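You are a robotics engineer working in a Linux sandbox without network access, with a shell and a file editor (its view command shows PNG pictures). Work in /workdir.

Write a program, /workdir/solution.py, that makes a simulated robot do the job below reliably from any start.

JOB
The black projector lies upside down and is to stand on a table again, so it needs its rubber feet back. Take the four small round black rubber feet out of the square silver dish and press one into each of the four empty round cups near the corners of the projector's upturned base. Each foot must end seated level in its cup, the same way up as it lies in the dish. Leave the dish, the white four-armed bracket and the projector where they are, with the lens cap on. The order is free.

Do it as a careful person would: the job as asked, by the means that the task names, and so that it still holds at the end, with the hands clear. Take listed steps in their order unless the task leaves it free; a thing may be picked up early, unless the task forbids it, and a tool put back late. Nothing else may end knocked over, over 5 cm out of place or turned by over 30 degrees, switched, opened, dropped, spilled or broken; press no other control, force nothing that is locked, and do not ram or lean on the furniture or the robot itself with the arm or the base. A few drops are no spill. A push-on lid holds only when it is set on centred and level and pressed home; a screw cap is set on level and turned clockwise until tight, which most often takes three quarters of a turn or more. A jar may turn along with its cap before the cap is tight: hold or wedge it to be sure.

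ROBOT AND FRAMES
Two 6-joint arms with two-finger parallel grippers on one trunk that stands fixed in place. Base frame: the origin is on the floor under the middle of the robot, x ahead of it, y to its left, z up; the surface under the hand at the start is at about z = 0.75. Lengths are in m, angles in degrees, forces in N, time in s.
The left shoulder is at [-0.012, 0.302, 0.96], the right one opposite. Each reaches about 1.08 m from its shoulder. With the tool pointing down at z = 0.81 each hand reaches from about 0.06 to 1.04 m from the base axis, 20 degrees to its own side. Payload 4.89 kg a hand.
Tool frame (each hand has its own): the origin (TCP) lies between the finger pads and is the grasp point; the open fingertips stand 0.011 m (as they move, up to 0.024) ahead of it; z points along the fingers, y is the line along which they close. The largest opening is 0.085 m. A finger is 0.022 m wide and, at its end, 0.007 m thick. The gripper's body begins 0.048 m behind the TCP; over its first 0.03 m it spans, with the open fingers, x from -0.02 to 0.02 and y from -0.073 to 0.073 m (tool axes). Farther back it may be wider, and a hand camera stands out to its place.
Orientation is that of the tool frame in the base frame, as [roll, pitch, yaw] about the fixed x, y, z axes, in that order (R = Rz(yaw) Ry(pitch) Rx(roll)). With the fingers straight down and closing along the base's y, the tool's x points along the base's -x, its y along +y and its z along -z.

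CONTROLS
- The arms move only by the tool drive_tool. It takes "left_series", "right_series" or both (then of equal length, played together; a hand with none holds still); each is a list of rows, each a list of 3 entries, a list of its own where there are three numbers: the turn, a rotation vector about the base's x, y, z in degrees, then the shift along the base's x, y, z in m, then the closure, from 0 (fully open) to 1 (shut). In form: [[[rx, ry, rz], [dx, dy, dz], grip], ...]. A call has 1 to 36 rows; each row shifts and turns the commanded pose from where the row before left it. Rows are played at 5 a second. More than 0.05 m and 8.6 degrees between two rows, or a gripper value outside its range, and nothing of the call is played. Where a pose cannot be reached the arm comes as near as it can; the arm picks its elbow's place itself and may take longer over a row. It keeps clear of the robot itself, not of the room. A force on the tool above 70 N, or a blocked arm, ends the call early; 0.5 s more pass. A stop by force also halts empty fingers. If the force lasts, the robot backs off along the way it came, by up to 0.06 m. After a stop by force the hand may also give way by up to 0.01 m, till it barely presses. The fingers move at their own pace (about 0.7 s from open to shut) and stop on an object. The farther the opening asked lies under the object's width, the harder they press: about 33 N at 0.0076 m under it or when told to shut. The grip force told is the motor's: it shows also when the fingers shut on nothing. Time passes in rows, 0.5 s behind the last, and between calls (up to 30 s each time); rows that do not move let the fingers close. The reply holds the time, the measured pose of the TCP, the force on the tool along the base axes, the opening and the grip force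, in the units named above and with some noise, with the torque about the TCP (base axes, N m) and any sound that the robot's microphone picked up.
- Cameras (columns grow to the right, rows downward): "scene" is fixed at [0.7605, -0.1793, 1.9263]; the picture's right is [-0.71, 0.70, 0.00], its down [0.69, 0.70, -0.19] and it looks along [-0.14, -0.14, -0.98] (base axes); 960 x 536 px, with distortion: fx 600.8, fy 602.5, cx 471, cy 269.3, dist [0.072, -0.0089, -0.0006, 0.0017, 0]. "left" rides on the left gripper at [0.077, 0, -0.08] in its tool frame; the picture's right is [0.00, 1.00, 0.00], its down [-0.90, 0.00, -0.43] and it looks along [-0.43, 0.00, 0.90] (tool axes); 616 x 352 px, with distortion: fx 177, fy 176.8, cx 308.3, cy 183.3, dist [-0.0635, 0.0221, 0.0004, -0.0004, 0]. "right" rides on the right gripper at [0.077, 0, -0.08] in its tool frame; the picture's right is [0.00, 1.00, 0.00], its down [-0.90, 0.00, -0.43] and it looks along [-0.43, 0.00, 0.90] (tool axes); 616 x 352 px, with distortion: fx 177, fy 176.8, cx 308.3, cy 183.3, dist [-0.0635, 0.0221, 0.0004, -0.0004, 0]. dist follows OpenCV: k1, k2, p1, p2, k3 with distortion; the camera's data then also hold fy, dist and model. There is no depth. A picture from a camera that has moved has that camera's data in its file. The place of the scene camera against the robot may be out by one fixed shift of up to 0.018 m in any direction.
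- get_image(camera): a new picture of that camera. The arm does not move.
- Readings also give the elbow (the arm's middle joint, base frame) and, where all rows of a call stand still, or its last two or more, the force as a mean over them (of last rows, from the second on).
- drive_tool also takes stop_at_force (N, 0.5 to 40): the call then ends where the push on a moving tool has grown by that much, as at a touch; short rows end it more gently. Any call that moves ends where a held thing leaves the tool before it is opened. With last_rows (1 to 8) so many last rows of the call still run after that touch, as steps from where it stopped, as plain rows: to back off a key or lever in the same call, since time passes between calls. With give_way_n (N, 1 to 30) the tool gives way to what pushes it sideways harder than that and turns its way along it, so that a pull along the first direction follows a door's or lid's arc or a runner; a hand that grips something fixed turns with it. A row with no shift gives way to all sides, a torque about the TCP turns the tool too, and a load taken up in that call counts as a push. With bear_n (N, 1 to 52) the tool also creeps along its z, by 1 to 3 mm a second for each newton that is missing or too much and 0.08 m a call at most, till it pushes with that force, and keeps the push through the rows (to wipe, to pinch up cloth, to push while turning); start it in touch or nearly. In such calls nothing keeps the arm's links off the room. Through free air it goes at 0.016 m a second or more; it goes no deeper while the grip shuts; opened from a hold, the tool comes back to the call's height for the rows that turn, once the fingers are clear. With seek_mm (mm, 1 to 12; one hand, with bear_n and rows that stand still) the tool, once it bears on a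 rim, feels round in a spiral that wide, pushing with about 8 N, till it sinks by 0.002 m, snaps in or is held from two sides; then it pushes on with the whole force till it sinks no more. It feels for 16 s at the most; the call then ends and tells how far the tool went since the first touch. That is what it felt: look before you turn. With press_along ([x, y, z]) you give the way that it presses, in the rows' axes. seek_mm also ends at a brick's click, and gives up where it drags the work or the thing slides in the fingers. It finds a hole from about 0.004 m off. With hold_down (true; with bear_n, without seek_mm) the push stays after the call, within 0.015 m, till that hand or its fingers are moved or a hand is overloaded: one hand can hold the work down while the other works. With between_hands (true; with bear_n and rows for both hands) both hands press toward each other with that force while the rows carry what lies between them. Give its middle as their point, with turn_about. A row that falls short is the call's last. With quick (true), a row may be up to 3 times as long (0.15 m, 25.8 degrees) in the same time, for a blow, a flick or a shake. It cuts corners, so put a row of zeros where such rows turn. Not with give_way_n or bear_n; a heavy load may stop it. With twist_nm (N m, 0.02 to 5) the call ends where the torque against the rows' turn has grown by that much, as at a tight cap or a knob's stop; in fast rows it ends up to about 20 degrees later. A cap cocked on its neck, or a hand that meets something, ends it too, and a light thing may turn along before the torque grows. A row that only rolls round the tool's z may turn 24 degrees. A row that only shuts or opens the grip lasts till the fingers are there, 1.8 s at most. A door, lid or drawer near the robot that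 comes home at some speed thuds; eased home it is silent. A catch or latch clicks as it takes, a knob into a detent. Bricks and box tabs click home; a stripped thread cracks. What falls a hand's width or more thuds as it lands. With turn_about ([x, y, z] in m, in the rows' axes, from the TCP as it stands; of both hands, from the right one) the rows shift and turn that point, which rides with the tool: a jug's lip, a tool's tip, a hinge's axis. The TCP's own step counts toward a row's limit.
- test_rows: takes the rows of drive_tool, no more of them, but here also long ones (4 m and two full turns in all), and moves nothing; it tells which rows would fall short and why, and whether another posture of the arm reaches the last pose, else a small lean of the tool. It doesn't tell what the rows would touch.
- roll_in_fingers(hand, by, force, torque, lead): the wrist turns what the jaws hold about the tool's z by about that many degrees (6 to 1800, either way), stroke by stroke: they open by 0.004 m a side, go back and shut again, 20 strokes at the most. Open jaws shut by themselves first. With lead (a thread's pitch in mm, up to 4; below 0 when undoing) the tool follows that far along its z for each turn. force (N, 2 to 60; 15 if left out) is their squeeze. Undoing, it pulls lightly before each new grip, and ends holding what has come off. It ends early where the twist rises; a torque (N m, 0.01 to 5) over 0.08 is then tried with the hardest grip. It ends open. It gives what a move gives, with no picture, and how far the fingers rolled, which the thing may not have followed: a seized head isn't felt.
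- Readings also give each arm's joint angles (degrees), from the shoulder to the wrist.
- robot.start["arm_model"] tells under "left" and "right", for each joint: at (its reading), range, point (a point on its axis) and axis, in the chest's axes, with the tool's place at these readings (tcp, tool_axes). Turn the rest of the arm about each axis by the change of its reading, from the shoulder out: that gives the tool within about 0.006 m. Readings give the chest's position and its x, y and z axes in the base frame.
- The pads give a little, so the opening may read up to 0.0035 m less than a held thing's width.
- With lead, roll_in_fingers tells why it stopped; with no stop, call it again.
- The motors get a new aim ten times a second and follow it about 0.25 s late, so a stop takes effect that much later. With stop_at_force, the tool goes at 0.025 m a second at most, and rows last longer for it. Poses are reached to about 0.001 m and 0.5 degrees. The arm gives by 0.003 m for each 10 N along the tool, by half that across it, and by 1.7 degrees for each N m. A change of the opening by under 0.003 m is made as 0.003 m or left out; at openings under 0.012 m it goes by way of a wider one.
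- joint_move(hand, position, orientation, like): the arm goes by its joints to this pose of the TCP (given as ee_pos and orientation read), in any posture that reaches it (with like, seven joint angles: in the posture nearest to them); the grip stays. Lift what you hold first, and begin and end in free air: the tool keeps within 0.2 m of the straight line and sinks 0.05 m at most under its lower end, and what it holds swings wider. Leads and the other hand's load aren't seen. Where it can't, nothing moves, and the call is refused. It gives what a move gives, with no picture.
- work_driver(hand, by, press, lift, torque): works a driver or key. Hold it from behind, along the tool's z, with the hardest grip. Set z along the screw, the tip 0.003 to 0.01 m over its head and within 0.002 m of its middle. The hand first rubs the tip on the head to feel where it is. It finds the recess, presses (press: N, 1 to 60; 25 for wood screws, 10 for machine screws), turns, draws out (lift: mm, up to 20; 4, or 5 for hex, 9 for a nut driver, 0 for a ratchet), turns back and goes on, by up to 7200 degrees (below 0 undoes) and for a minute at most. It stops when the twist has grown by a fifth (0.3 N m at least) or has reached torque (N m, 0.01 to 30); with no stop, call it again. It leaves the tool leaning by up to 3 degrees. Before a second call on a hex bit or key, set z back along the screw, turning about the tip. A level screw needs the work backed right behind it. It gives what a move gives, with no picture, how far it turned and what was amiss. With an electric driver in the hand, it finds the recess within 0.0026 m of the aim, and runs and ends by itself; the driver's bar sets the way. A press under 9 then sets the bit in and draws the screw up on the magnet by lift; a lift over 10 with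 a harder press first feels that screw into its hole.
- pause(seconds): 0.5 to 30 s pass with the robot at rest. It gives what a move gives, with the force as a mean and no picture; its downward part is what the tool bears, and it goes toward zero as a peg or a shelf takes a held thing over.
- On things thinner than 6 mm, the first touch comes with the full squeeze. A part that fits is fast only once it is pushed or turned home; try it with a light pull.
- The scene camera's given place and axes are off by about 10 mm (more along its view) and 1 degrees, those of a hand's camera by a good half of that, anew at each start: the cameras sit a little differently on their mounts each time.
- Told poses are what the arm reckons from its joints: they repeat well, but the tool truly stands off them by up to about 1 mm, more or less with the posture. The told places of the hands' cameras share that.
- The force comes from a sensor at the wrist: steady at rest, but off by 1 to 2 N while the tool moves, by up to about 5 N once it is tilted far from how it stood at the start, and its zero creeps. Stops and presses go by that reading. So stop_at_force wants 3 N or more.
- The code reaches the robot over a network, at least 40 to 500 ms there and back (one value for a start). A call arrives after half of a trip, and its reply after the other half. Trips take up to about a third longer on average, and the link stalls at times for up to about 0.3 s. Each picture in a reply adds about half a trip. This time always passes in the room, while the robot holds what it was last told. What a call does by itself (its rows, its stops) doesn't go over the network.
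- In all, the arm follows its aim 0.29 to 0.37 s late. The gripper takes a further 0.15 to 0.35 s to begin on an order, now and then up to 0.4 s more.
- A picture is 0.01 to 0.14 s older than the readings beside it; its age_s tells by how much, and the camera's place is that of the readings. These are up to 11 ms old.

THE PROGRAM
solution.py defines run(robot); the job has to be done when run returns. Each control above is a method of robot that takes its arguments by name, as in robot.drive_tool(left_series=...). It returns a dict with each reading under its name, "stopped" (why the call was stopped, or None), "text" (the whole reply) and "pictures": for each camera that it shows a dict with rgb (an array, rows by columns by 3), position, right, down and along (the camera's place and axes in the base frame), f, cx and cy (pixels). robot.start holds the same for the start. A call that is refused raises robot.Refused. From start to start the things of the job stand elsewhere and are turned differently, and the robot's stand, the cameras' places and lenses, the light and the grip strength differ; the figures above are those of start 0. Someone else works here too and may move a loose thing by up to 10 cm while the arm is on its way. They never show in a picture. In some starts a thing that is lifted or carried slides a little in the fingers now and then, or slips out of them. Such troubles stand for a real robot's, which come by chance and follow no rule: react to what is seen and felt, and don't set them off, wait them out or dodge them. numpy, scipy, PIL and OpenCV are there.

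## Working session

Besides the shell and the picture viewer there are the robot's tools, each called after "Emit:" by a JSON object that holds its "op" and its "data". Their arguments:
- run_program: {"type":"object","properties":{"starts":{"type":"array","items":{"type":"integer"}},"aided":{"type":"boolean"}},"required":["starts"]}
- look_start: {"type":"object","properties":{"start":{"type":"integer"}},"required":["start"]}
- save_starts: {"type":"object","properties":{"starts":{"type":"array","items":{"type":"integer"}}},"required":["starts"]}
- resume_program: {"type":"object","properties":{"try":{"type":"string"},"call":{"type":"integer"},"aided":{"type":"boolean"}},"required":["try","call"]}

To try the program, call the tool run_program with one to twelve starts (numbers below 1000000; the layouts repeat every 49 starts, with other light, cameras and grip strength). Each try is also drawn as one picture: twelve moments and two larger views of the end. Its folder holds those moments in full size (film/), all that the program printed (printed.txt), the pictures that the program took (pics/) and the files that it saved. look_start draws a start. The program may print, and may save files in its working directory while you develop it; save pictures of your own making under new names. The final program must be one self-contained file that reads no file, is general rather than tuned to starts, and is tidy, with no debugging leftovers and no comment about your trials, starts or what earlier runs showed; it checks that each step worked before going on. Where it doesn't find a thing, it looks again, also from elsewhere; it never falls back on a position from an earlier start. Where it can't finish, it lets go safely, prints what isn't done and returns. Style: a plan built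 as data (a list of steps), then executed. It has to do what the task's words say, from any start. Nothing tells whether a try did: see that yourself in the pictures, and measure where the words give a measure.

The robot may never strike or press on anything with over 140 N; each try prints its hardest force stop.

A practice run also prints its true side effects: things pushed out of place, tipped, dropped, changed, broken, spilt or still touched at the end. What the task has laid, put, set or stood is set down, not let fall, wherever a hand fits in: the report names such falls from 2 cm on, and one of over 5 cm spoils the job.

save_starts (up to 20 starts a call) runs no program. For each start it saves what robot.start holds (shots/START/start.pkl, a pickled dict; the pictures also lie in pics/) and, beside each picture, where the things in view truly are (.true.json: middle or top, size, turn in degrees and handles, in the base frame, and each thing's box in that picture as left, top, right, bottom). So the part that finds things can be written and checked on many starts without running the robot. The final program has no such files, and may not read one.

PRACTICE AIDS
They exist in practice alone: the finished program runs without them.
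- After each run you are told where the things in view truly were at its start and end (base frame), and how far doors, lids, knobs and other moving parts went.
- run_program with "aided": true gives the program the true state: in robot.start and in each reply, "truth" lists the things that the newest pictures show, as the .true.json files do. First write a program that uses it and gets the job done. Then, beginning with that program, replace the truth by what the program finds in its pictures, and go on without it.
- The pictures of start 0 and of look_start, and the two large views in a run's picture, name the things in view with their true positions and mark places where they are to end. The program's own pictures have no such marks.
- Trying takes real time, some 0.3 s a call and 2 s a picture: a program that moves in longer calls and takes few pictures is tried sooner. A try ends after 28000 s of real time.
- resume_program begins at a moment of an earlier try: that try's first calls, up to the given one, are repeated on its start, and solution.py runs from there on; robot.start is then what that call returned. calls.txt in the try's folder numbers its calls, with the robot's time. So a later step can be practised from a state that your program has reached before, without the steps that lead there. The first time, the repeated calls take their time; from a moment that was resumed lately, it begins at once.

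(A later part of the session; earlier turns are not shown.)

```bash
cd /workdir; sed -n 1,330p solution.py
```

```text
"""Puts the four rubber feet from the silver dish into the cups of the upturned projector.

A foot is pinched with the lower corners of the fingertips while the tool leans, so that the hand
camera looks straight down on it and the far cups are within reach. Lengths are in m, angles in degrees.
"""
import collections
import itertools

import cv2
import numpy as np
from scipy.linalg import null_space
from scipy.ndimage import gaussian_filter1d
from scipy.optimize import least_squares
from scipy.spatial.transform import Rotation

UP = np.array([0.0, 0.0, 1.0])

# Heights in the base frame.
TABLE = 0.75
DISH_FLOOR = 0.7538
DISH_RIM = 0.762
HOUSING = 0.847
BASE = 0.8586
CUP_FLOOR = 0.865
CUP_RIM = 0.868
PROJECTOR_TOP = 0.87

# Sizes of the things.
FOOT_RADIUS = 0.005
FOOT_HEIGHT = 0.005
BRASS_RADIUS = 0.00345
CUP_RADIUS = 0.0062
DISH_HALF = 0.045
DISH_WALL = (0.037, 0.044)  # where it begins and ends to rise, from the middle
DISH_LEVELS = (DISH_FLOOR, DISH_RIM)

# The projector's base in its own axes: the cups, and the white stickers with their areas.
CUPS = {"lens side rear": (0.1145, 0.096), "lens side front": (0.1145, -0.0628),
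        "vent side rear": (-0.1145, 0.096), "vent side front": (-0.1145, -0.0628)}
STICKERS = np.array([[0.002, 0.0521], [0.0039, 0.0851], [0.0908, 0.1035], [-0.0084, -0.0709]])
STICKER_AREAS = np.array([5.6e-4, 1.3e-4, 1.3e-4, 2.4e-4])
# Its parts as rectangles, each a middle and half sizes: its outline, its flat base, and what stands above that.
OUTLINE = (((0.0, 0.0), (0.152, 0.139)), ((0.082, -0.11), (0.046, 0.053)))
FLAT_BASE = (((0.0, 0.017), (0.1255, 0.096)), ((0.0125, 0.12), (0.045, 0.012)))
HUMPS = (((0.082, -0.1), (0.024, 0.047)), ((0.082, -0.128), (0.04, 0.035)), ((0.016, -0.096), (0.01, 0.01)))
PRINT = (((-0.001, 0.024), (0.032, 0.02)),)
WHITE_PATCHES = tuple(zip(STICKERS, ((0.022, 0.004), (0.004, 0.004), (0.004, 0.004), (0.008, 0.005))))
# The levels on which a foot may come to rest. The housing slopes down toward the front.
FLOORS = np.array([TABLE, DISH_FLOOR, HOUSING - 0.003, HOUSING, BASE])
# The ways in which the axis of a foot on its edge may point.
EDGE_AXES = np.array([[np.cos(turn), np.sin(turn), 0.0] for turn in np.radians(range(0, 180, 15))])

# Colour weights under which the inside of a disc is higher than what is round it.
DARK = (-1 / 3, -1 / 3, -1 / 3)
BRASS = (0.8, 0.6, -0.4)


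class Trouble(Exception):
    """A step did not work."""


def about_z(angle):
    return Rotation.from_euler("z", angle, degrees=True).as_matrix()


def at_height(point, z):
    return np.array([point[0], point[1], z])


def apart(a, b):
    return float(np.hypot(a[0] - b[0], a[1] - b[1]))


def outside(local, boxes):
    """How far points lie outside some rectangles."""
    return np.min([np.linalg.norm(np.maximum(np.abs(local - middle) - half, 0), axis=-1) for middle, half in boxes], 0)


def to_nearest(local, spots):
    return np.min([np.linalg.norm(local - spot, axis=-1) for spot in spots], 0)


def projector_height(local):
    """The height of the upturned projector at points within its outline."""
    housing = HOUSING + 0.085 * np.minimum(local[..., 1] + 0.09, 0)
    is_high = (to_nearest(local, CUPS.values()) < 0.009) | (outside(local, HUMPS) == 0)
    return np.where(is_high, PROJECTOR_TOP, np.maximum(BASE - 1.2 * outside(local, FLAT_BASE), housing))


def floor_under(height):
    return FLOORS[np.maximum(np.searchsorted(FLOORS, height + 0.0015) - 1, 0)]


class Place:
    """Where a thing lies on the table and how it is turned."""

    def __init__(self, xy, yaw):
        self.xy, self.yaw = np.array(xy[:2], float), float(yaw)
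        self.axes = about_z(yaw)[:2, :2]

    def point(self, local, z):
        return at_height(self.xy + self.axes @ local, z)

    def local(self, points):
        return (np.asarray(points)[..., :2] - self.xy) @ self.axes


def beside(projector, points):
    return outside(projector.local(points), OUTLINE)


# ---------------------------------------------------------------- seeing

class View:
    """A picture with its camera. A hand camera has a mount, which corrects its place and axes."""

    def __init__(self, picture, mount=None):
        self.picture, self.on_hand = picture, mount is not None
        self.rgb = picture["rgb"].astype(np.float32)
        self.mounted(mount if self.on_hand else np.zeros(6))

    def mounted(self, mount):
        axes = np.column_stack([self.picture[key] for key in ("right", "down", "along")])
        self.position = np.array(self.picture["position"]) + axes @ mount[:3]
        self.axes = axes @ Rotation.from_rotvec(mount[3:]).as_matrix()
        return self

    def project(self, points):
        camera = self.picture
        seen = (np.asarray(points, float) - self.position) @ self.axes
        x, y = np.moveaxis(seen[..., :2] / np.maximum(seen[..., 2:], 1e-3), -1, 0)
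        k1, k2, p1, p2, k3 = camera["dist"]
        r2 = np.minimum(x * x + y * y, 5.0)
        gain = 1 + r2 * (k1 + r2 * (k2 + r2 * k3))
        column = camera["f"] * (x * gain + 2 * p1 * x * y + p2 * (r2 + 2 * x * x)) + camera["cx"]
        row = camera["fy"] * (y * gain + p1 * (r2 + 2 * y * y) + 2 * p2 * x * y) + camera["cy"]
        return np.stack([column, row], -1)

    def shows(self, points):
        """Which points are within the picture and not behind the hand."""
        pixels = self.project(points)
        x, y = np.moveaxis((pixels - [self.picture["cx"], self.picture["cy"]]) / self.picture["f"], -1, 0)
        behind_hand = self.on_hand & (y > 0.07 + 0.65 * np.maximum(np.abs(x) - 0.2, 0))
        return np.all((pixels > 0) & (pixels < self.rgb.shape[1::-1]), -1) & ~behind_hand

    def sample(self, points):
        pixels = self.project(points).astype(np.float32)
        return cv2.remap(self.rgb, pixels[..., 0], pixels[..., 1], cv2.INTER_CUBIC)

    def brightness(self, centre):
        """Of the middle of a foot."""
        spots = centre + np.array(list(itertools.product((-0.0015, 0, 0.0015), (-0.0015, 0, 0.0015), [0])))
        return float(np.median(self.sample([spots]).mean(2)))

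    def from_above(self, centre, half, cell):
        """A map of the level plane through centre: the points of its cells and their colours."""
        steps = np.arange(-round(half / cell), round(half / cell) + 1) * cell
        points = np.stack(np.meshgrid(steps, steps, [0.0], indexing="ij"), -1)[:, :, 0] + centre
        return points, self.sample(points)


def lightness(colours):
    return np.log(np.clip(colours, 0, 255) + 20)


def disc(diameter):
    size = int(diameter) // 2 * 2 + 1
    return cv2.getStructuringElement(cv2.MORPH_ELLIPSE, (size, size))


def peaks(values, reach, least):
    """Where a map is at its highest within reach, and over a least value."""
    return (values == cv2.dilate(values, disc(2 * reach))) & (values > least)


def fit_circle(view, centre, radius, weights, span=0.002):
    """Fits the edge of a level disc. Gives its centre, its radius and the share of edge found."""
    angles = np.radians(np.arange(0, 360, 7.5))
    rays = np.column_stack([np.cos(angles), np.sin(angles), 0 * angles])
    model = np.column_stack([rays[:, :2], np.ones(len(rays))])
    each, prior = np.arange(len(rays)), 0.01
    centre, size = np.array(centre, float), radius
    for reach in (span, span, 0.0012, 0.0012):
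        along = size + np.arange(-reach, reach + 1e-9, 1e-4)
        profiles = view.sample(centre + rays[:, None] * along[:, None]) @ np.float32(weights)
        fall = -gaussian_filter1d(profiles, 3, axis=1, order=1, mode="nearest")
        peak = np.argmax(fall[:, 1:-1], 1) + 1
        before, top, after = (fall[each, peak + k] for k in (-1, 0, 1))
        between = 0.5 * (before - after) / np.minimum(before - 2 * top + after, -1e-9)
        edge = along[peak] + 1e-4 * np.clip(between, -1, 1)
        weight = strength = np.clip(top / max(np.percentile(top, 60), 1e-6), 0, 1) ** 2
        for _ in range(8):
            fit = np.linalg.solve(model.T @ (model * weight[:, None]) + np.diag([1e-6, 1e-6, prior]),
                                  model.T @ (weight * edge) + [0, 0, prior * radius])
            miss = edge - model @ fit
            weight = strength / (1 + (miss / 0.0003) ** 2)
        centre[:2] += fit[:2]
        size = fit[2]
    return centre, size, np.mean((np.abs(miss) < 0.0004) & (strength > 0.15))


def white_spots(view, centre, half, cell):
    """Middles and areas of the white spots on dark ground at the height of the projector's base."""
    points, colours = view.from_above(at_height(centre, BASE), half, cell)
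    white = cv2.GaussianBlur(np.clip(colours, 0, 255).min(2), (0, 0), 0.001 / cell)
    ground = cv2.morphologyEx(white, cv2.MORPH_OPEN, np.ones((int(0.026 / cell) | 1,) * 2, np.uint8))
    rise = white - ground
    mask = (rise > 35) & (white > 1.5 * ground) & (rise > 0.5 * cv2.dilate(rise, disc(0.02 / cell)))
    mask = cv2.morphologyEx(mask.astype(np.uint8), cv2.MORPH_OPEN, disc(0.004 / cell))
    _, _, stats, middles = cv2.connectedComponentsWithStats(mask, connectivity=4)
    areas = stats[1:, cv2.CC_STAT_AREA] * cell ** 2
    spots = points[0, 0] + np.column_stack([middles[1:, ::-1] * cell, 0 * areas])
    keep = (areas > 0.5 * STICKER_AREAS.min()) & (areas < 2 * STICKER_AREAS.max()) & view.shows(spots)
    return spots[keep, :2], areas[keep]


def fit_place(local, seen):
    a, b = local - local.mean(0), seen - seen.mean(0)
    yaw = np.degrees(np.arctan2(np.sum(a[:, 0] * b[:, 1] - a[:, 1] * b[:, 0]), np.sum(a * b)))
    return Place(seen.mean(0) - about_z(yaw)[:2, :2] @ local.mean(0), yaw)


def looks_like_base(view, place, stickers):
    """Whether the stickers have plain dark ground round them, and none that should show is missing."""
    ground = np.array([place.point(local, BASE) for local in itertools.product(
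        (-0.1, -0.08, -0.06, -0.04, 0.04, 0.06, 0.08, 0.1), (-0.035, -0.01, 0.015, 0.04, 0.07))])
    ground = ground[view.shows(ground)]
    if len(ground) < 20:
        return False
    dark, light = (view.sample([points]).max(2) for points in (ground, [place.point(p, BASE) for p in STICKERS]))
    shown = view.shows([place.point(p, BASE) for p in STICKERS])
    is_dark = np.percentile(dark, 80) < 0.7 * np.median(light[0, stickers])
    return is_dark and light[0, shown].min() > 1.2 * np.median(dark)


def see_projector(view, centre, half):
    """The projector's place from at least three of its stickers, or None."""
    spots, areas = white_spots(view, centre, half + 0.14, 0.001 if half < 0.2 else 0.0015)
    alike = np.abs(np.log(areas / STICKER_AREAS[:, None])) < 0.65
    best, best_score = None, 0.0
    for i, j in itertools.combinations(range(len(STICKERS)), 2):
        length = apart(STICKERS[i], STICKERS[j])
        for a, b in itertools.product(np.flatnonzero(alike[i]), np.flatnonzero(alike[j])):
            if abs(apart(spots[a], spots[b]) - length) > 0.003 + 0.08 * length:
                continue
            place = fit_place(STICKERS[[i, j]], spots[[a, b]])
            gaps = np.linalg.norm(place.local(spots) - STICKERS[:, None], axis=2) + ~alike
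            found = gaps.min(1) < 0.009
            if found.sum() < 3:
                continue
            seen = spots[gaps.argmin(1)[found]]
            place = fit_place(STICKERS[found], seen)
            miss = np.linalg.norm(place.local(seen) - STICKERS[found], axis=1).max()
            score = found.sum() - miss / 0.01
            if miss < 0.002 * found.sum() and score > best_score and looks_like_base(view, place, found):
                best, best_score = place, score
    return best


def see_dish(view, centre, half, cell=0.002):
    """The place of the bright square that is most like the dish, or None."""
    points, colours = view.from_above(at_height(centre, DISH_FLOOR + 0.003), half + 0.07, cell)
    white = lightness(colours).min(2)
    white = cv2.morphologyEx(white, cv2.MORPH_CLOSE, disc(0.016 / cell))
    steps = np.arange(-round(0.08 / cell), round(0.08 / cell) + 1) * cell
    offsets = np.stack(np.meshgrid(steps, steps, indexing="ij"), -1)
    within = np.abs(points - points.mean((0, 1))).max(2) <= half
    best, best_score = None, 0.28
    for yaw in range(0, 90, 6):
        inner, outer = [], []
        for turn in (0, 90, 180, 270):
            x, y = np.moveaxis(Place((0, 0), yaw + turn).local(offsets), -1, 0)
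            for means, patch in ((inner, (np.minimum(x, y) > 0.018) & (np.maximum(x, y) < 0.042)),
                                 (outer, (np.abs(x - 0.053) < 0.006) & (np.abs(y) < 0.04))):
                means.append(cv2.filter2D(white, -1, np.float32(patch / patch.sum())))
        score = (np.min(inner, 0) + np.mean(inner, 0) - np.max(outer, 0) - np.mean(outer, 0)) / 2
        peak = np.unravel_index(np.argmax(np.where(within, score, -np.inf)), score.shape)
        if score[peak] > best_score:
            best, best_score = Place(points[peak], yaw), float(score[peak])
    return best


def has_moved(dish, before, after):
    """Whether the dish's rim differs between two views from one pose."""
    (points, old), (_, new) = (view.from_above(dish.point((0, 0), DISH_RIM), 0.075, 0.001) for view in (before, after))
    rim = (np.abs(np.abs(dish.local(points)).max(2) - DISH_HALF) < 0.008) & before.shows(points)
    change = (lightness(new).min(2) - lightness(old).min(2))[rim]
    return rim.any() and np.mean(np.abs(change - np.median(change)) > 0.25) > 0.14


def see_feet(view, dish):
    """Centres of the feet that lie dark side up in the dish."""
    cell = 0.0005
    points, colours = view.from_above(dish.point((0, 0), DISH_FLOOR + FOOT_HEIGHT / 2), 0.075, cell)
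    light = lightness(colours.mean(2))
    depth = cv2.GaussianBlur(cv2.morphologyEx(light, cv2.MORPH_BLACKHAT, disc(0.016 / cell)), (0, 0), 0.002 / cell)
    feet = []
    for guess in points[peaks(depth, 0.0045 / cell, 0.3) & (np.abs(dish.local(points)).max(2) < DISH_HALF + 0.003)]:
        centre, radius, share = fit_circle(view, guess, FOOT_RADIUS, DARK)
        if share > 0.7 and abs(radius / FOOT_RADIUS - 1) < 0.22 and all(apart(centre, f) > 0.007 for f in feet):
            feet.append(centre)
    return feet


def foot_likeness(view, centre, half, cell):
    """Points of a level plane, how well a foot's outline fits round each, and how much each is a blank amid print."""
    def mean(values, weights):
        return cv2.filter2D(values, -1, weights / weights.sum())
    points, colours = view.from_above(centre, half + 0.008, cell)
    light = cv2.GaussianBlur(lightness(colours), (0, 0), 0.0005 / cell)
    along, across = np.gradient(light, cell / 0.001, axis=(0, 1))
    steep = (along ** 2 + across ** 2).mean(2)
    way = ((along + 1j * across) ** 2).mean(2) / (steep + 0.015 ** 2)
    steps = np.arange(-round(0.0075 / cell), round(0.0075 / cell) + 1) * cell
    offsets = steps[:, None] + 1j * steps
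    inner, ring, outer = (np.exp(-0.5 * ((np.abs(offsets) - radius) / 0.0006) ** 2)
                          for radius in (0.002, FOOT_RADIUS, 0.0063))
    rays = ring / ring.sum() * np.exp(2j * np.angle(offsets))
    outline = cv2.filter2D(way.real, -1, rays.real) + cv2.filter2D(way.imag, -1, rays.imag)
    outline *= (mean(steep, inner) < mean(steep, ring)) & view.shows(points)
    busy = np.min([mean(steep, outer * ((offsets * 1j ** (k / 2)).real > 0)) for k in range(8)], 0)
    blank = np.sqrt(np.abs(busy) / (mean(steep, 1.0 * (np.abs(offsets) < 0.004)) + 0.01 ** 2)) / 5
    blank = np.tanh(blank) * (mean(light.mean(2), inner) < mean(light.mean(2), outer)) * view.shows(points)
    rim = round(0.008 / cell)
    return [values[rim:-rim, rim:-rim] for values in (points, outline, blank)]


def see_flat_feet(views, centre, half, relief, projector, cell=0.0005):
    """Discs of a foot's size on which two views agree: the score and the centre of each."""
    ground = relief(views[0].from_above(centre, half, cell)[0])
```

Emit:
{"op": "run_program", "data": {"starts": [40,41,42,43,44,45,46,47,48,1000,2001,3007], "aided": false}}

```text
start 40: the program ran to its end; ended at 749 s after 480 calls; force stops 0; side effects: none; picture: runs/042_start40/film.png
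truly, at the start (base frame, m): lens side rear foot cup top [1.026, 0.171, 0.865], turned -13.0 degrees; lens side front foot cup top [0.991, 0.016, 0.865], turned -13.0 degrees; vent side rear foot cup top [0.803, 0.221, 0.865], turned -13.0 degrees; vent side front foot cup top [0.768, 0.066, 0.865], turned -13.0 degrees; screw dish middle [0.63, 0.0, 0.756], turned -90.0 degrees; projector middle [0.893, 0.103, 0.81], turned -13.0 degrees; lens cap middle [0.939, -0.067, 0.822], turned -13.0 degrees; ceiling bracket middle [1.256, -0.24, 0.775], turned -90.0 degrees; dust filter middle [0.761, 0.162, 0.817], turned -13.0 degrees
truly, at the end (base frame, m): rubber foot middle [1.026, 0.172, 0.868], turned -61.0 degrees; lens side rear foot cup top [1.026, 0.171, 0.865], turned -13.0 degrees; rubber foot middle [0.992, 0.017, 0.868], turned -75.0 degrees; lens side front foot cup top [0.991, 0.016, 0.865], turned -13.0 degrees; rubber foot middle [0.803, 0.222, 0.868], turned -44.0 degrees; vent side rear foot cup top [0.803, 0.221, 0.865], turned -13.0 degrees; rubber foot middle [0.768, 0.067, 0.868], turned -52.0 degrees; vent side front foot cup top [0.768, 0.066, 0.865], turned -13.0 degrees; screw dish middle [0.63, 0.0, 0.756], turned -90.0 degrees; projector middle [0.893, 0.103, 0.81], turned -13.0 degrees; lens cap middle [0.939, -0.067, 0.822], turned -13.0 degrees; ceiling bracket middle [1.256, -0.24, 0.775], turned -90.0 degrees; tilt foot middle [0.888, 0.005, 0.857], turned -13.0 degrees; focus ring middle [0.941, -0.058, 0.822], turned to 20.0 degrees (shut 0.0, open 120.0); dust filter middle [0.761, 0.162, 0.817], turned -13.0 degrees; precision screwdriver middle [1.107, -0.224, 0.757], turned 39.0 degrees
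truly, parts that move: focus ring turns from 0 (shut) to 120 (open) degrees: 20 at the start, 20 to 20 on the way, 20 at the end; console power button slides from 0 (shut) to 2 (open) mm: -0 at the start, -0 to -0 on the way, -0 at the end; inner pliers handle turns from 0 (shut) to 172 (open) degrees: -0 at the start, -0 to -0 on the way, -0 at the end; outer pliers handle turns from 0 (shut) to 172 (open) degrees: -0 at the start, -0 to -0 on the way, -0 at the end; first bracket arm slides from -46 (shut) to 24 (open) mm: -0 at the start, -0 to -0 on the way, -0 at the end; second bracket arm slides from -48 (shut) to 22 (open) mm: 0 at the start, 0 to 0 on the way, 0 at the end
All four feet are seated.

start 41: the program ran to its end; ended at 1301 s after 740 calls; force stops 0; side effects: none; picture: runs/042_start41/film.png
truly, at the start (base frame, m): lens side rear foot cup top [0.783, 0.431, 0.865], turned 2.0 degrees; lens side front foot cup top [0.789, 0.273, 0.865], turned 2.0 degrees; vent side rear foot cup top [0.555, 0.422, 0.865], turned 2.0 degrees; vent side front foot cup top [0.561, 0.264, 0.865], turned 2.0 degrees; screw dish middle [0.53, 0.0, 0.756], turned -90.0 degrees; projector middle [0.673, 0.331, 0.81], turned 2.0 degrees; lens cap middle [0.76, 0.179, 0.822], turned 2.0 degrees; ceiling bracket middle [1.156, -0.24, 0.775], turned -90.0 degrees; dust filter middle [0.53, 0.355, 0.817], turned 2.0 degrees; tilt foot middle [0.692, 0.235, 0.857], turned 2.0 degrees; focus ring middle [0.76, 0.188, 0.822], turned to 20.0 degrees (shut 0.0, open 120.0)
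truly, at the end (base frame, m): rubber foot middle [0.783, 0.431, 0.868], turned -43.0 degrees; lens side rear foot cup top [0.784, 0.431, 0.865], turned 2.0 degrees; rubber foot middle [0.789, 0.273, 0.868], turned 40.0 degrees; lens side front foot cup top [0.79, 0.273, 0.865], turned 2.0 degrees; rubber foot middle [0.555, 0.423, 0.868], turned 132.0 degrees; vent side rear foot cup top [0.555, 0.422, 0.865], turned 2.0 degrees; rubber foot middle [0.562, 0.264, 0.868], turned -43.0 degrees; vent side front foot cup top [0.561, 0.264, 0.865], turned 2.0 degrees; screw dish middle [0.531, 0.0, 0.756], turned -90.0 degrees; projector middle [0.673, 0.331, 0.81], turned 2.0 degrees; lens cap middle [0.76, 0.179, 0.822], turned 2.0 degrees; ceiling bracket middle [1.156, -0.24, 0.775], turned -90.0 degrees; tilt foot middle [0.692, 0.236, 0.857], turned 2.0 degrees; focus ring middle [0.76, 0.188, 0.822], turned to 20.0 degrees (shut 0.0, open 120.0); dust filter middle [0.53, 0.355, 0.817], turned 2.0 degrees; console power button middle [0.874, 0.407, 0.788], slid to -0.0 (shut 0.0, open 0.002)
truly, parts that move: focus ring turns from 0 (shut) to 120 (open) degrees: 20 at the start, 20 to 20 on the way, 20 at the end; projector source button slides from 0 (shut) to 2 (open) mm: -0 at the start, -0 to -0 on the way, -0 at the end; projector power button slides from 0 (shut) to 2 (open) mm: -0 at the start, -0 to -0 on the way, -0 at the end; console power button slides from 0 (shut) to 2 (open) mm: -0 at the start, -0 to -0 on the way, -0 at the end; inner pliers handle turns from 0 (shut) to 172 (open) degrees: -0 at the start, -0 to -0 on the way, -0 at the end; outer pliers handle turns from 0 (shut) to 172 (open) degrees: -0 at the start, -0 to -0 on the way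, -0 at the end
carry (lens side rear): left arm: the foot slipped out of the fingers.
carry (lens side rear): left arm: the foot slipped out of the fingers.
carry (lens side front): left arm: the foot slipped out of the fingers.
fetch (lens side front): the fingers met something beside the foot.
fetch (lens side front): the fingers met something beside the foot.
regrip (vent side rear): left arm: the foot slipped out of the fingers.
All four feet are seated.

start 42: the program ran to its end; ended at 696 s after 470 calls; force stops 0; side effects: none; picture: runs/042_start42/film.png
truly, at the start (base frame, m): rubber foot middle [0.648, -0.068, 0.756], turned -90.0 degrees; lens side rear foot cup top [1.028, -0.105, 0.865], turned -94.0 degrees; rubber foot middle [0.612, -0.068, 0.756], turned -90.0 degrees; lens side front foot cup top [0.87, -0.095, 0.865], turned -94.0 degrees; rubber foot middle [0.648, -0.032, 0.756], turned -90.0 degrees; vent side rear foot cup top [1.043, 0.123, 0.865], turned -94.0 degrees; rubber foot middle [0.612, -0.032, 0.756], turned -90.0 degrees; vent side front foot cup top [0.884, 0.133, 0.865], turned -94.0 degrees; screw dish middle [0.63, -0.05, 0.756], turned -90.0 degrees; projector middle [0.94, 0.015, 0.81], turned -94.0 degrees; lens cap middle [0.779, -0.057, 0.822], turned -94.0 degrees; ceiling bracket middle [1.256, -0.29, 0.775], turned -90.0 degrees; tilt foot middle [0.843, 0.005, 0.857], turned -94.0 degrees
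truly, at the end (base frame, m): rubber foot middle [1.028, -0.105, 0.868], turned -111.0 degrees; lens side rear foot cup top [1.028, -0.105, 0.865], turned -94.0 degrees; rubber foot middle [0.87, -0.096, 0.868], turned -128.0 degrees; lens side front foot cup top [0.87, -0.095, 0.865], turned -94.0 degrees; rubber foot middle [1.043, 0.122, 0.868], turned -57.0 degrees; vent side rear foot cup top [1.043, 0.123, 0.865], turned -94.0 degrees; rubber foot middle [0.884, 0.133, 0.868], turned -53.0 degrees; vent side front foot cup top [0.885, 0.133, 0.865], turned -94.0 degrees; screw dish middle [0.63, -0.05, 0.756], turned -90.0 degrees; projector middle [0.94, 0.015, 0.81], turned -94.0 degrees; lens cap middle [0.78, -0.057, 0.822], turned -94.0 degrees; ceiling bracket middle [1.256, -0.29, 0.775], turned -90.0 degrees; tilt foot middle [0.843, 0.005, 0.857], turned -94.0 degrees; focus ring middle [0.789, -0.057, 0.822], turned to 20.0 degrees (shut 0.0, open 120.0); dust filter middle [0.978, 0.155, 0.817], turned -94.0 degrees; precision screwdriver middle [1.107, -0.274, 0.757], turned 39.0 degrees
truly, parts that move: focus ring turns from 0 (shut) to 120 (open) degrees: 20 at the start, 20 to 20 on the way, 20 at the end; console power button slides from 0 (shut) to 2 (open) mm: -0 at the start, -0 to -0 on the way, -0 at the end; inner pliers handle turns from 0 (shut) to 172 (open) degrees: -0 at the start, -0 to -0 on the way, -0 at the end
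All four feet are seated.

start 43: the program ran to its end; ended at 611 s after 459 calls; force stops 0; side effects: none; picture: runs/042_start43/film.png
truly, at the start (base frame, m): lens side rear foot cup top [0.546, -0.346, 0.865], turned 174.0 degrees; lens side front foot cup top [0.563, -0.189, 0.865], turned 174.0 degrees; vent side rear foot cup top [0.773, -0.371, 0.865], turned 174.0 degrees; vent side front foot cup top [0.79, -0.213, 0.865], turned 174.0 degrees; screw dish middle [0.63, 0.0, 0.756], turned -90.0 degrees; projector middle [0.67, -0.263, 0.81], turned 174.0 degrees; lens cap middle [0.606, -0.1, 0.822], turned 174.0 degrees; ceiling bracket middle [1.256, -0.24, 0.775], turned -90.0 degrees; focus ring middle [0.605, -0.11, 0.822], turned to 20.0 degrees (shut 0.0, open 120.0); tilt foot middle [0.665, -0.166, 0.857], turned 174.0 degrees; dust filter middle [0.808, -0.308, 0.817], turned 174.0 degrees
truly, at the end (base frame, m): rubber foot middle [0.546, -0.346, 0.868], turned -92.0 degrees; lens side rear foot cup top [0.546, -0.346, 0.865], turned 174.0 degrees; rubber foot middle [0.564, -0.188, 0.868], turned -96.0 degrees; lens side front foot cup top [0.563, -0.189, 0.865], turned 174.0 degrees; rubber foot middle [0.773, -0.371, 0.868], turned -76.0 degrees; vent side rear foot cup top [0.773, -0.371, 0.865], turned 174.0 degrees; rubber foot middle [0.791, -0.214, 0.868], turned -67.0 degrees; vent side front foot cup top [0.79, -0.214, 0.865], turned 174.0 degrees; screw dish middle [0.63, 0.0, 0.756], turned -90.0 degrees; projector middle [0.67, -0.263, 0.81], turned 174.0 degrees; lens cap middle [0.606, -0.1, 0.822], turned 174.0 degrees; ceiling bracket middle [1.256, -0.24, 0.775], turned -90.0 degrees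; tilt foot middle [0.665, -0.166, 0.857], turned 174.0 degrees; focus ring middle [0.605, -0.11, 0.822], turned to 20.0 degrees (shut 0.0, open 120.0); dust filter middle [0.808, -0.308, 0.817], turned 174.0 degrees
truly, parts that move: focus ring turns from 0 (shut) to 120 (open) degrees: 20 at the start, 20 to 20 on the way, 20 at the end; outer pliers handle turns from 0 (shut) to 172 (open) degrees: -0 at the start, -0 to -0 on the way, -0 at the end; inner pliers handle turns from 0 (shut) to 172 (open) degrees: -0 at the start, -0 to -0 on the way, -0 at the end
All four feet are seated.

start 44: the program ran to its end; ended at 733 s after 419 calls; force stops 0; side effects: none; picture: runs/042_start44/film.png
truly, at the start (base frame, m): lens side rear foot cup top [0.645, 0.342, 0.865], turned 50.0 degrees; lens side front foot cup top [0.766, 0.24, 0.865], turned 50.0 degrees; vent side rear foot cup top [0.497, 0.168, 0.865], turned 50.0 degrees; vent side front foot cup top [0.618, 0.065, 0.865], turned 50.0 degrees; screw dish middle [0.58, -0.1, 0.756], turned -90.0 degrees; projector middle [0.644, 0.193, 0.81], turned 50.0 degrees; lens cap middle [0.815, 0.154, 0.822], turned 50.0 degrees; ceiling bracket middle [1.206, -0.34, 0.775], turned -90.0 degrees; dust filter middle [0.53, 0.104, 0.817], turned 50.0 degrees; tilt foot middle [0.727, 0.143, 0.857], turned 50.0 degrees; focus ring middle [0.808, 0.161, 0.822], turned to 20.0 degrees (shut 0.0, open 120.0)
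truly, at the end (base frame, m): lens side rear foot cup top [0.645, 0.342, 0.865], turned 50.0 degrees; lens side front foot cup top [0.766, 0.24, 0.865], turned 50.0 degrees; rubber foot middle [0.497, 0.167, 0.868], turned -158.0 degrees; vent side rear foot cup top [0.497, 0.168, 0.865], turned 50.0 degrees; rubber foot middle [0.618, 0.064, 0.868], turned -180.0 degrees; vent side front foot cup top [0.618, 0.065, 0.865], turned 50.0 degrees; screw dish middle [0.58, -0.1, 0.756], turned -90.0 degrees; projector middle [0.644, 0.193, 0.81], turned 50.0 degrees; lens cap middle [0.815, 0.154, 0.822], turned 50.0 degrees; ceiling bracket middle [1.206, -0.34, 0.775], turned -90.0 degrees; dust filter middle [0.53, 0.104, 0.817], turned 50.0 degrees; tilt foot middle [0.728, 0.143, 0.857], turned 50.0 degrees; focus ring middle [0.808, 0.161, 0.822], turned to 20.0 degrees (shut 0.0, open 120.0)
truly, parts that move: focus ring turns from 0 (shut) to 120 (open) degrees: 20 at the start, 20 to 20 on the way, 20 at the end; console power button slides from 0 (shut) to 2 (open) mm: -0 at the start, -0 to -0 on the way, -0 at the end; inner pliers handle turns from 0 (shut) to 172 (open) degrees: -0 at the start, -0 to -0 on the way, -0 at the end; outer pliers handle turns from 0 (shut) to 172 (open) degrees: -0 at the start, -0 to -0 on the way, -0 at the end
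All four feet are seated.

start 45: the program ran to its end; ended at 582 s after 418 calls; force stops 0; side effects: none; picture: runs/042_start45/film.png
truly, at the start (base frame, m): rubber foot middle [0.548, -0.068, 0.756], turned -90.0 degrees; lens side rear foot cup top [0.938, -0.066, 0.865], turned -86.0 degrees; lens side front foot cup top [0.78, -0.077, 0.865], turned -86.0 degrees; vent side rear foot cup top [0.922, 0.162, 0.865], turned -86.0 degrees; vent side front foot cup top [0.764, 0.151, 0.865], turned -86.0 degrees; screw dish middle [0.53, -0.05, 0.756], turned -90.0 degrees; projector middle [0.835, 0.042, 0.81], turned -86.0 degrees; lens cap middle [0.685, -0.051, 0.822], turned -86.0 degrees; ceiling bracket middle [1.156, -0.29, 0.775], turned -90.0 degrees; focus ring middle [0.695, -0.05, 0.822], turned to 20.0 degrees (shut 0.0, open 120.0); tilt foot middle [0.74, 0.019, 0.857], turned -86.0 degrees; dust filter middle [0.854, 0.185, 0.817], turned -86.0 degrees
truly, at the end (base frame, m): rubber foot middle [0.938, -0.065, 0.868], turned -56.0 degrees; lens side rear foot cup top [0.938, -0.066, 0.865], turned -86.0 degrees; rubber foot middle [0.78, -0.076, 0.868], turned -52.0 degrees; lens side front foot cup top [0.78, -0.077, 0.865], turned -86.0 degrees; rubber foot middle [0.922, 0.163, 0.868], turned -37.0 degrees; vent side rear foot cup top [0.923, 0.162, 0.865], turned -86.0 degrees; rubber foot middle [0.764, 0.152, 0.868], turned 20.0 degrees; vent side front foot cup top [0.764, 0.151, 0.865], turned -86.0 degrees; screw dish middle [0.531, -0.05, 0.756], turned -90.0 degrees; projector middle [0.835, 0.042, 0.81], turned -86.0 degrees; lens cap middle [0.685, -0.051, 0.822], turned -86.0 degrees;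 ceiling bracket middle [1.156, -0.29, 0.775], turned -90.0 degrees; tilt foot middle [0.74, 0.019, 0.857], turned -86.0 degrees; focus ring middle [0.695, -0.05, 0.822], turned to 20.0 degrees (shut 0.0, open 120.0); dust filter middle [0.854, 0.185, 0.817], turned -86.0 degrees; precision screwdriver middle [1.007, -0.274, 0.757], turned 39.0 degrees
truly, parts that move: focus ring turns from 0 (shut) to 120 (open) degrees: 20 at the start, 20 to 20 on the way, 20 at the end; console power button slides from 0 (shut) to 2 (open) mm: -0 at the start, -0 to -0 on the way, -0 at the end; inner pliers handle turns from 0 (shut) to 172 (open) degrees: -0 at the start, -0 to -0 on the way, -0 at the end; second bracket arm slides from -48 (shut) to 22 (open) mm: 0 at the start, 0 to 0 on the way, 0 at the end; outer pliers handle turns from 0 (shut) to 172 (open) degrees: -0 at the start, -0 to -0 on the way, -0 at the end; first bracket arm slides from -46 (shut) to 24 (open) mm: -0 at the start, -0 to -0 on the way, -0 at the end
All four feet are seated.

start 46: the program ran to its end; ended at 577 s after 413 calls; force stops 0; side effects: none; picture: runs/042_start46/film.png
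truly, at the start (base frame, m): lens side rear foot cup top [0.96, -0.025, 0.865], turned -86.0 degrees; lens side front foot cup top [0.802, -0.037, 0.865], turned -86.0 degrees; vent side rear foot cup top [0.943, 0.203, 0.865], turned -86.0 degrees; vent side front foot cup top [0.785, 0.192, 0.865], turned -86.0 degrees; screw dish middle [0.58, 0.0, 0.756], turned -90.0 degrees; projector middle [0.856, 0.082, 0.81], turned -86.0 degrees; lens cap middle [0.707, -0.011, 0.822], turned -86.0 degrees; ceiling bracket middle [1.206, -0.24, 0.775], turned -90.0 degrees; focus ring middle [0.716, -0.01, 0.822], turned to 20.0 degrees (shut 0.0, open 120.0); tilt foot middle [0.761, 0.059, 0.857], turned -86.0 degrees
truly, at the end (base frame, m): rubber foot middle [0.96, -0.025, 0.868], turned -57.0 degrees; lens side rear foot cup top [0.96, -0.025, 0.865], turned -86.0 degrees; rubber foot middle [0.802, -0.037, 0.868], turned -58.0 degrees; lens side front foot cup top [0.802, -0.037, 0.865], turned -86.0 degrees; rubber foot middle [0.943, 0.203, 0.868], turned -42.0 degrees; vent side rear foot cup top [0.943, 0.203, 0.865], turned -86.0 degrees; rubber foot middle [0.785, 0.191, 0.868], turned -33.0 degrees; vent side front foot cup top [0.785, 0.192, 0.865], turned -86.0 degrees; screw dish middle [0.58, 0.0, 0.756], turned -90.0 degrees; projector middle [0.856, 0.082, 0.81], turned -86.0 degrees; lens cap middle [0.707, -0.011, 0.822], turned -86.0 degrees; ceiling bracket middle [1.206, -0.24, 0.775], turned -90.0 degrees; tilt foot middle [0.761, 0.059, 0.857], turned -86.0 degrees; focus ring middle [0.716, -0.01, 0.822], turned to 20.0 degrees (shut 0.0, open 120.0); dust filter middle [0.874, 0.226, 0.817], turned -86.0 degrees; precision screwdriver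 middle [1.057, -0.224, 0.757], turned 39.0 degrees
truly, parts that move: focus ring turns from 0 (shut) to 120 (open) degrees: 20 at the start, 20 to 20 on the way, 20 at the end; console power button slides from 0 (shut) to 2 (open) mm: -0 at the start, -0 to -0 on the way, -0 at the end; inner pliers handle turns from 0 (shut) to 172 (open) degrees: -0 at the start, -0 to -0 on the way, -0 at the end; outer pliers handle turns from 0 (shut) to 172 (open) degrees: -0 at the start, -0 to -0 on the way, -0 at the end; first bracket arm slides from -46 (shut) to 24 (open) mm: -0 at the start, -0 to -0 on the way, -0 at the end; second bracket arm slides from -48 (shut) to 22 (open) mm: 0 at the start, 0 to 0 on the way, 0 at the end
All four feet are seated.

start 47: the program ran to its end; ended at 626 s after 441 calls; force stops 0; side effects: none; picture: runs/042_start47/film.png
truly, at the start (base frame, m): rubber foot middle [0.648, -0.018, 0.756], turned -90.0 degrees; lens side rear foot cup top [0.988, -0.086, 0.865], turned -89.0 degrees; rubber foot middle [0.612, -0.018, 0.756], turned -90.0 degrees; lens side front foot cup top [0.829, -0.091, 0.865], turned -89.0 degrees; rubber foot middle [0.648, 0.018, 0.756], turned -90.0 degrees; vent side rear foot cup top [0.982, 0.142, 0.865], turned -89.0 degrees; rubber foot middle [0.612, 0.018, 0.756], turned -90.0 degrees; vent side front foot cup top [0.823, 0.138, 0.865], turned -89.0 degrees; screw dish middle [0.63, 0.0, 0.756], turned -90.0 degrees; projector middle [0.889, 0.025, 0.81], turned -89.0 degrees; lens cap middle [0.736, -0.06, 0.822], turned -89.0 degrees; ceiling bracket middle [1.256, -0.24, 0.775], turned -90.0 degrees; tilt foot middle [0.793, 0.007, 0.857], turned -89.0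 degrees; focus ring middle [0.745, -0.06, 0.822], turned to 20.0 degrees (shut 0.0, open 120.0)
truly, at the end (base frame, m): rubber foot middle [0.987, -0.086, 0.868], turned -112.0 degrees; lens side rear foot cup top [0.988, -0.086, 0.865], turned -89.0 degrees; rubber foot middle [0.829, -0.091, 0.868], turned -104.0 degrees; lens side front foot cup top [0.829, -0.091, 0.865], turned -89.0 degrees; rubber foot middle [0.982, 0.143, 0.868], turned -46.0 degrees; vent side rear foot cup top [0.982, 0.142, 0.865], turned -89.0 degrees; rubber foot middle [0.824, 0.139, 0.868], turned -48.0 degrees; vent side front foot cup top [0.823, 0.138, 0.865], turned -89.0 degrees; screw dish middle [0.63, 0.0, 0.756], turned -90.0 degrees; projector middle [0.889, 0.025, 0.81], turned -89.0 degrees; lens cap middle [0.736, -0.06, 0.822], turned -89.0 degrees; ceiling bracket middle [1.256, -0.24, 0.775], turned -90.0 degrees; tilt foot middle [0.793, 0.007, 0.857], turned -89.0 degrees; focus ring middle [0.745, -0.06, 0.822], turned to 20.0 degrees (shut 0.0, open 120.0); dust filter middle [0.915, 0.168, 0.817], turned -89.0 degrees; precision screwdriver middle [1.107, -0.224, 0.757], turned 39.0 degrees
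truly, parts that move: focus ring turns from 0 (shut) to 120 (open) degrees: 20 at the start, 20 to 20 on the way, 20 at the end; console power button slides from 0 (shut) to 2 (open) mm: -0 at the start, -0 to -0 on the way, -0 at the end; inner pliers handle turns from 0 (shut) to 172 (open) degrees: -0 at the start, -0 to -0 on the way, -0 at the end; outer pliers handle turns from 0 (shut) to 172 (open) degrees: -0 at the start, -0 to -0 on the way, -0 at the end
All four feet are seated.

start 48: the program ran to its end; ended at 630 s after 436 calls; force stops 0; side effects: none; picture: runs/042_start48/film.png
truly, at the start (base frame, m): rubber foot middle [0.598, -0.118, 0.756], turned -90.0 degrees; lens side rear foot cup top [0.761, 0.269, 0.865], turned -1.0 degrees; rubber foot middle [0.562, -0.118, 0.756], turned -90.0 degrees; lens side front foot cup top [0.758, 0.111, 0.865], turned -1.0 degrees; rubber foot middle [0.598, -0.082, 0.756], turned -90.0 degrees; vent side rear foot cup top [0.532, 0.272, 0.865], turned -1.0 degrees; rubber foot middle [0.562, -0.082, 0.756], turned -90.0 degrees; vent side front foot cup top [0.53, 0.114, 0.865], turned -1.0 degrees; screw dish middle [0.58, -0.1, 0.756], turned -90.0 degrees; projector middle [0.645, 0.175, 0.81], turned -1.0 degrees; lens cap middle [0.724, 0.018, 0.822], turned -1.0 degrees; ceiling bracket middle [1.206, -0.34, 0.775], turned -90.0 degrees; dust filter middle [0.503, 0.206, 0.817], turned -1.0 degrees; tilt foot middle [0.659, 0.079, 0.857], turned -1.0 degrees; focus ring middle [0.725, 0.028, 0.822], turned to 20.0 degrees (shut 0.0, open 120.0)
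truly, at the end (base frame, m): rubber foot middle [0.76, 0.269, 0.868], turned 146.0 degrees; lens side rear foot cup top [0.761, 0.269, 0.865], turned -1.0 degrees; rubber foot middle [0.758, 0.11, 0.868], turned 164.0 degrees; lens side front foot cup top [0.758, 0.111, 0.865], turned -1.0 degrees; rubber foot middle [0.531, 0.272, 0.868], turned -133.0 degrees; vent side rear foot cup top [0.532, 0.273, 0.865], turned -1.0 degrees; rubber foot middle [0.529, 0.114, 0.868], turned -150.0 degrees; vent side front foot cup top [0.53, 0.114, 0.865], turned -1.0 degrees; screw dish middle [0.58, -0.1, 0.756], turned -90.0 degrees; projector middle [0.645, 0.175, 0.81], turned -1.0 degrees; lens cap middle [0.724, 0.018, 0.822], turned -1.0 degrees; ceiling bracket middle [1.206, -0.34, 0.775], turned -90.0 degrees; tilt foot middle [0.659, 0.079, 0.857], turned -1.0 degrees; focus ring middle [0.724, 0.028, 0.822], turned to 20.0 degrees (shut 0.0, open 120.0); dust filter middle [0.503, 0.206, 0.817], turned -1.0 degrees
truly, parts that move: focus ring turns from 0 (shut) to 120 (open) degrees: 20 at the start, 20 to 20 on the way, 20 at the end; console power button slides from 0 (shut) to 2 (open) mm: -0 at the start, -0 to -0 on the way, -0 at the end
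regrip (lens side front): right arm: the foot slipped out of the fingers.
All four feet are seated.

start 1000: the program ran to its end; ended at 575 s after 455 calls; force stops 0; side effects: none; picture: runs/042_start1000/film.png
truly, at the start (base frame, m): rubber foot middle [0.548, -0.068, 0.756], turned -90.0 degrees; lens side rear foot cup top [0.661, -0.186, 0.865], turned 178.0 degrees; rubber foot middle [0.512, -0.068, 0.756], turned -90.0 degrees; lens side front foot cup top [0.668, -0.027, 0.865], turned 178.0 degrees; rubber foot middle [0.548, -0.032, 0.756], turned -90.0 degrees; vent side rear foot cup top [0.89, -0.196, 0.865], turned 178.0 degrees; rubber foot middle [0.512, -0.032, 0.756], turned -90.0 degrees; vent side front foot cup top [0.897, -0.037, 0.865], turned 178.0 degrees; screw dish middle [0.53, -0.05, 0.756], turned -90.0 degrees; projector middle [0.78, -0.095, 0.81], turned 178.0 degrees; lens cap middle [0.705, 0.064, 0.822], turned 178.0 degrees; ceiling bracket middle [1.156, -0.29, 0.775], turned -90.0 degrees; focus ring middle [0.705, 0.054, 0.822], turned to 20.0 degrees (shut 0.0, open 120.0); tilt foot middle [0.768, 0.002, 0.857], turned 178.0 degrees; cross-head screwdriver middle [0.925, -0.435, 0.761], turned 85.0 degrees; bit stand middle [0.875, -0.55, 0.758], turned -90.0 degrees
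truly, at the end (base frame, m): rubber foot middle [0.661, -0.186, 0.868], turned -77.0 degrees; lens side rear foot cup top [0.661, -0.186, 0.865], turned 178.0 degrees; rubber foot middle [0.668, -0.027, 0.868], turned -52.0 degrees; lens side front foot cup top [0.668, -0.027, 0.865], turned 178.0 degrees; rubber foot middle [0.89, -0.196, 0.868], turned -74.0 degrees; vent side rear foot cup top [0.89, -0.196, 0.865], turned 178.0 degrees; rubber foot middle [0.897, -0.037, 0.868], turned -30.0 degrees; vent side front foot cup top [0.897, -0.037, 0.865], turned 178.0 degrees; screw dish middle [0.53, -0.05, 0.756], turned -90.0 degrees; projector middle [0.78, -0.095, 0.81], turned 178.0 degrees; lens cap middle [0.705, 0.064, 0.822], turned 178.0 degrees; ceiling bracket middle [1.156, -0.29, 0.775], turned -90.0 degrees; tilt foot middle [0.768, 0.002, 0.857], turned 178.0 degrees; focus ring middle [0.705, 0.054, 0.822], turned to 20.0 degrees (shut 0.0, open 120.0); dust filter middle [0.921, -0.131, 0.817], turned 178.0 degrees; cross-head screwdriver middle [0.925, -0.435, 0.761], turned 85.0 degrees
truly, parts that move: focus ring turns from 0 (shut) to 120 (open) degrees: 20 at the start, 20 to 20 on the way, 20 at the end; console power button slides from 0 (shut) to 2 (open) mm: -0 at the start, -0 to -0 on the way, -0 at the end; inner pliers handle turns from 0 (shut) to 172 (open) degrees: -0 at the start, -0 to -0 on the way, -0 at the end; outer pliers handle turns from 0 (shut) to 172 (open) degrees: -0 at the start, -0 to -0 on the way, -0 at the end
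All four feet are seated.

start 2001: the program ran to its end; ended at 2266 s after 1518 calls; force stops 0; side effects: none; picture: runs/042_start2001/film.png
truly, at the start (base frame, m): rubber foot middle [0.548, -0.018, 0.756], turned -90.0 degrees; lens side rear foot cup top [0.783, 0.431, 0.865], turned 2.0 degrees; rubber foot middle [0.512, -0.018, 0.756], turned -90.0 degrees; lens side front foot cup top [0.789, 0.273, 0.865], turned 2.0 degrees; rubber foot middle [0.548, 0.018, 0.756], turned -90.0 degrees; vent side rear foot cup top [0.555, 0.422, 0.865], turned 2.0 degrees; rubber foot middle [0.512, 0.018, 0.756], turned -90.0 degrees; vent side front foot cup top [0.561, 0.264, 0.865], turned 2.0 degrees; screw dish middle [0.53, 0.0, 0.756], turned -90.0 degrees; projector middle [0.673, 0.331, 0.81], turned 2.0 degrees; lens cap middle [0.76, 0.179, 0.822], turned 2.0 degrees; ceiling bracket middle [1.156, -0.24, 0.775], turned -90.0 degrees; dust filter middle [0.53, 0.355, 0.817], turned 2.0 degrees; tilt foot middle [0.692, 0.235, 0.857], turned 2.0 degrees
truly, at the end (base frame, m): rubber foot middle [0.784, 0.431, 0.868], turned 34.0 degrees; lens side rear foot cup top [0.783, 0.431, 0.865], turned 2.0 degrees; rubber foot middle [0.79, 0.273, 0.868], turned 51.0 degrees; lens side front foot cup top [0.79, 0.273, 0.865], turned 2.0 degrees; rubber foot middle [0.555, 0.423, 0.868], turned -26.0 degrees; vent side rear foot cup top [0.555, 0.422, 0.865], turned 2.0 degrees; rubber foot middle [0.476, 0.276, 0.753], turned 73.0 degrees; vent side front foot cup top [0.561, 0.264, 0.865], turned 2.0 degrees; screw dish middle [0.53, 0.0, 0.756], turned -90.0 degrees; projector middle [0.673, 0.331, 0.81], turned 2.0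 degrees; lens cap middle [0.76, 0.179, 0.822], turned 2.0 degrees; ceiling bracket middle [1.156, -0.24, 0.775], turned -90.0 degrees; tilt foot middle [0.692, 0.235, 0.857], turned 2.0 degrees; focus ring middle [0.76, 0.188, 0.822], turned to 20.0 degrees (shut 0.0, open 120.0); dust filter middle [0.53, 0.355, 0.817], turned 2.0 degrees
truly, parts that move: focus ring turns from 0 (shut) to 120 (open) degrees: 20 at the start, 20 to 20 on the way, 20 at the end; console power button slides from 0 (shut) to 2 (open) mm: -0 at the start, -0 to -0 on the way, -0 at the end; projector source button slides from 0 (shut) to 2 (open) mm: -0 at the start, -0 to -0 on the way, -0 at the end; projector power button slides from 0 (shut) to 2 (open) mm: -0 at the start, -0 to -0 on the way, -0 at the end
carry (lens side rear): left arm: the foot slipped out of the fingers.
While getting clear: left arm: it fell short of its aim.
fetch (vent side front): no foot could be got dark side up.
fetch (vent side front): no loose foot is in sight.
fetch (vent side front): no loose foot is in sight.
Not done: no foot is seated in these cups: vent side front.

start 3007: the program ran to its end; ended at 648 s after 513 calls; force stops 0; side effects: none; picture: runs/042_start3007/film.png
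truly, at the start (base frame, m): lens side rear foot cup top [1.067, 0.138, 0.865], turned -27.0 degrees; lens side front foot cup top [0.996, -0.004, 0.865], turned -27.0 degrees; vent side rear foot cup top [0.863, 0.241, 0.865], turned -27.0 degrees; vent side front foot cup top [0.792, 0.1, 0.865], turned -27.0 degrees; screw dish middle [0.58, 0.0, 0.756], turned -90.0 degrees; projector middle [0.922, 0.104, 0.81], turned -27.0 degrees; lens cap middle [0.924, -0.072, 0.822], turned -27.0 degrees; ceiling bracket middle [1.206, -0.24, 0.775], turned -90.0 degrees; dust filter middle [0.809, 0.194, 0.817], turned -27.0 degrees
truly, at the end (base frame, m): rubber foot middle [1.067, 0.138, 0.868], turned -46.0 degrees; lens side rear foot cup top [1.067, 0.138, 0.865], turned -27.0 degrees; rubber foot middle [0.995, -0.004, 0.868], turned -56.0 degrees; lens side front foot cup top [0.996, -0.004, 0.865], turned -27.0 degrees; rubber foot middle [0.863, 0.241, 0.868], turned -36.0 degrees; vent side rear foot cup top [0.863, 0.241, 0.865], turned -27.0 degrees; rubber foot middle [0.792, 0.1, 0.868], turned 10.0 degrees; vent side front foot cup top [0.792, 0.1, 0.865], turned -27.0 degrees; screw dish middle [0.583, -0.004, 0.756], turned -90.0 degrees; projector middle [0.922, 0.104, 0.81], turned -27.0 degrees; lens cap middle [0.924, -0.072, 0.822], turned -27.0 degrees; ceiling bracket middle [1.206, -0.24, 0.775], turned -90.0 degrees; tilt foot middle [0.893, 0.011, 0.857], turned -27.0 degrees; focus ring middle [0.929, -0.063, 0.822], turned to 20.0 degrees (shut 0.0, open 120.0); dust filter middle [0.809, 0.194, 0.817], turned -27.0 degrees; precision screwdriver middle [1.057, -0.224, 0.757], turned 39.0 degrees
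truly, parts that move: focus ring turns from 0 (shut) to 120 (open) degrees: 20 at the start, 20 to 20 on the way, 20 at the end; console power button slides from 0 (shut) to 2 (open) mm: -0 at the start, -0 to -0 on the way, -0 at the end; second bracket arm slides from -48 (shut) to 22 (open) mm: 0 at the start, 0 to 0 on the way, 0 at the end; inner pliers handle turns from 0 (shut) to 172 (open) degrees: -0 at the start, -0 to -0 on the way, -0 at the end; outer pliers handle turns from 0 (shut) to 172 (open) degrees: -0 at the start, -0 to -0 on the way, -0 at the end; first bracket arm slides from -46 (shut) to 24 (open) mm: -0 at the start, -0 to -0 on the way, -0 at the end
All four feet are seated.
```

```bash
cd /workdir; cmp solution.py dev/final_042.py && echo same; ls runs/042_start44 runs/042_start44/film; ls runs/042_start44/pics | tail -8; ls runs/042_start2001/pics | wc -l; cat runs/042_start2001/printed.txt; head -5 runs/042_start2001/calls.txt
```

```text
same
runs/042_start44:
calls.txt
film
film.png
pics
printed.txt
solution.py

runs/042_start44/film:
00_0s.png
01_34s.png
02_63s.png
03_100s.png
04_141s.png
05_178s.png
06_251s.png
07_311s.png
08_430s.png
09_593s.png
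10_657s.png
11_733s.png
420_right.json
420_right.png
423_right.json
423_right.png
443_right.json
443_right.png
470_right.json
470_right.png
1024
carry (lens side rear): left arm: the foot slipped out of the fingers.
While getting clear: left arm: it fell short of its aim.
fetch (vent side front): no foot could be got dark side up.
fetch (vent side front): no loose foot is in sight.
fetch (vent side front): no loose foot is in sight.
Not done: no foot is seated in these cups: vent side front.
1 4.0 s drive_tool
2 7.0 s drive_tool
3 7.1 s get_image
4 15.7 s drive_tool
5 15.9 s get_image
```

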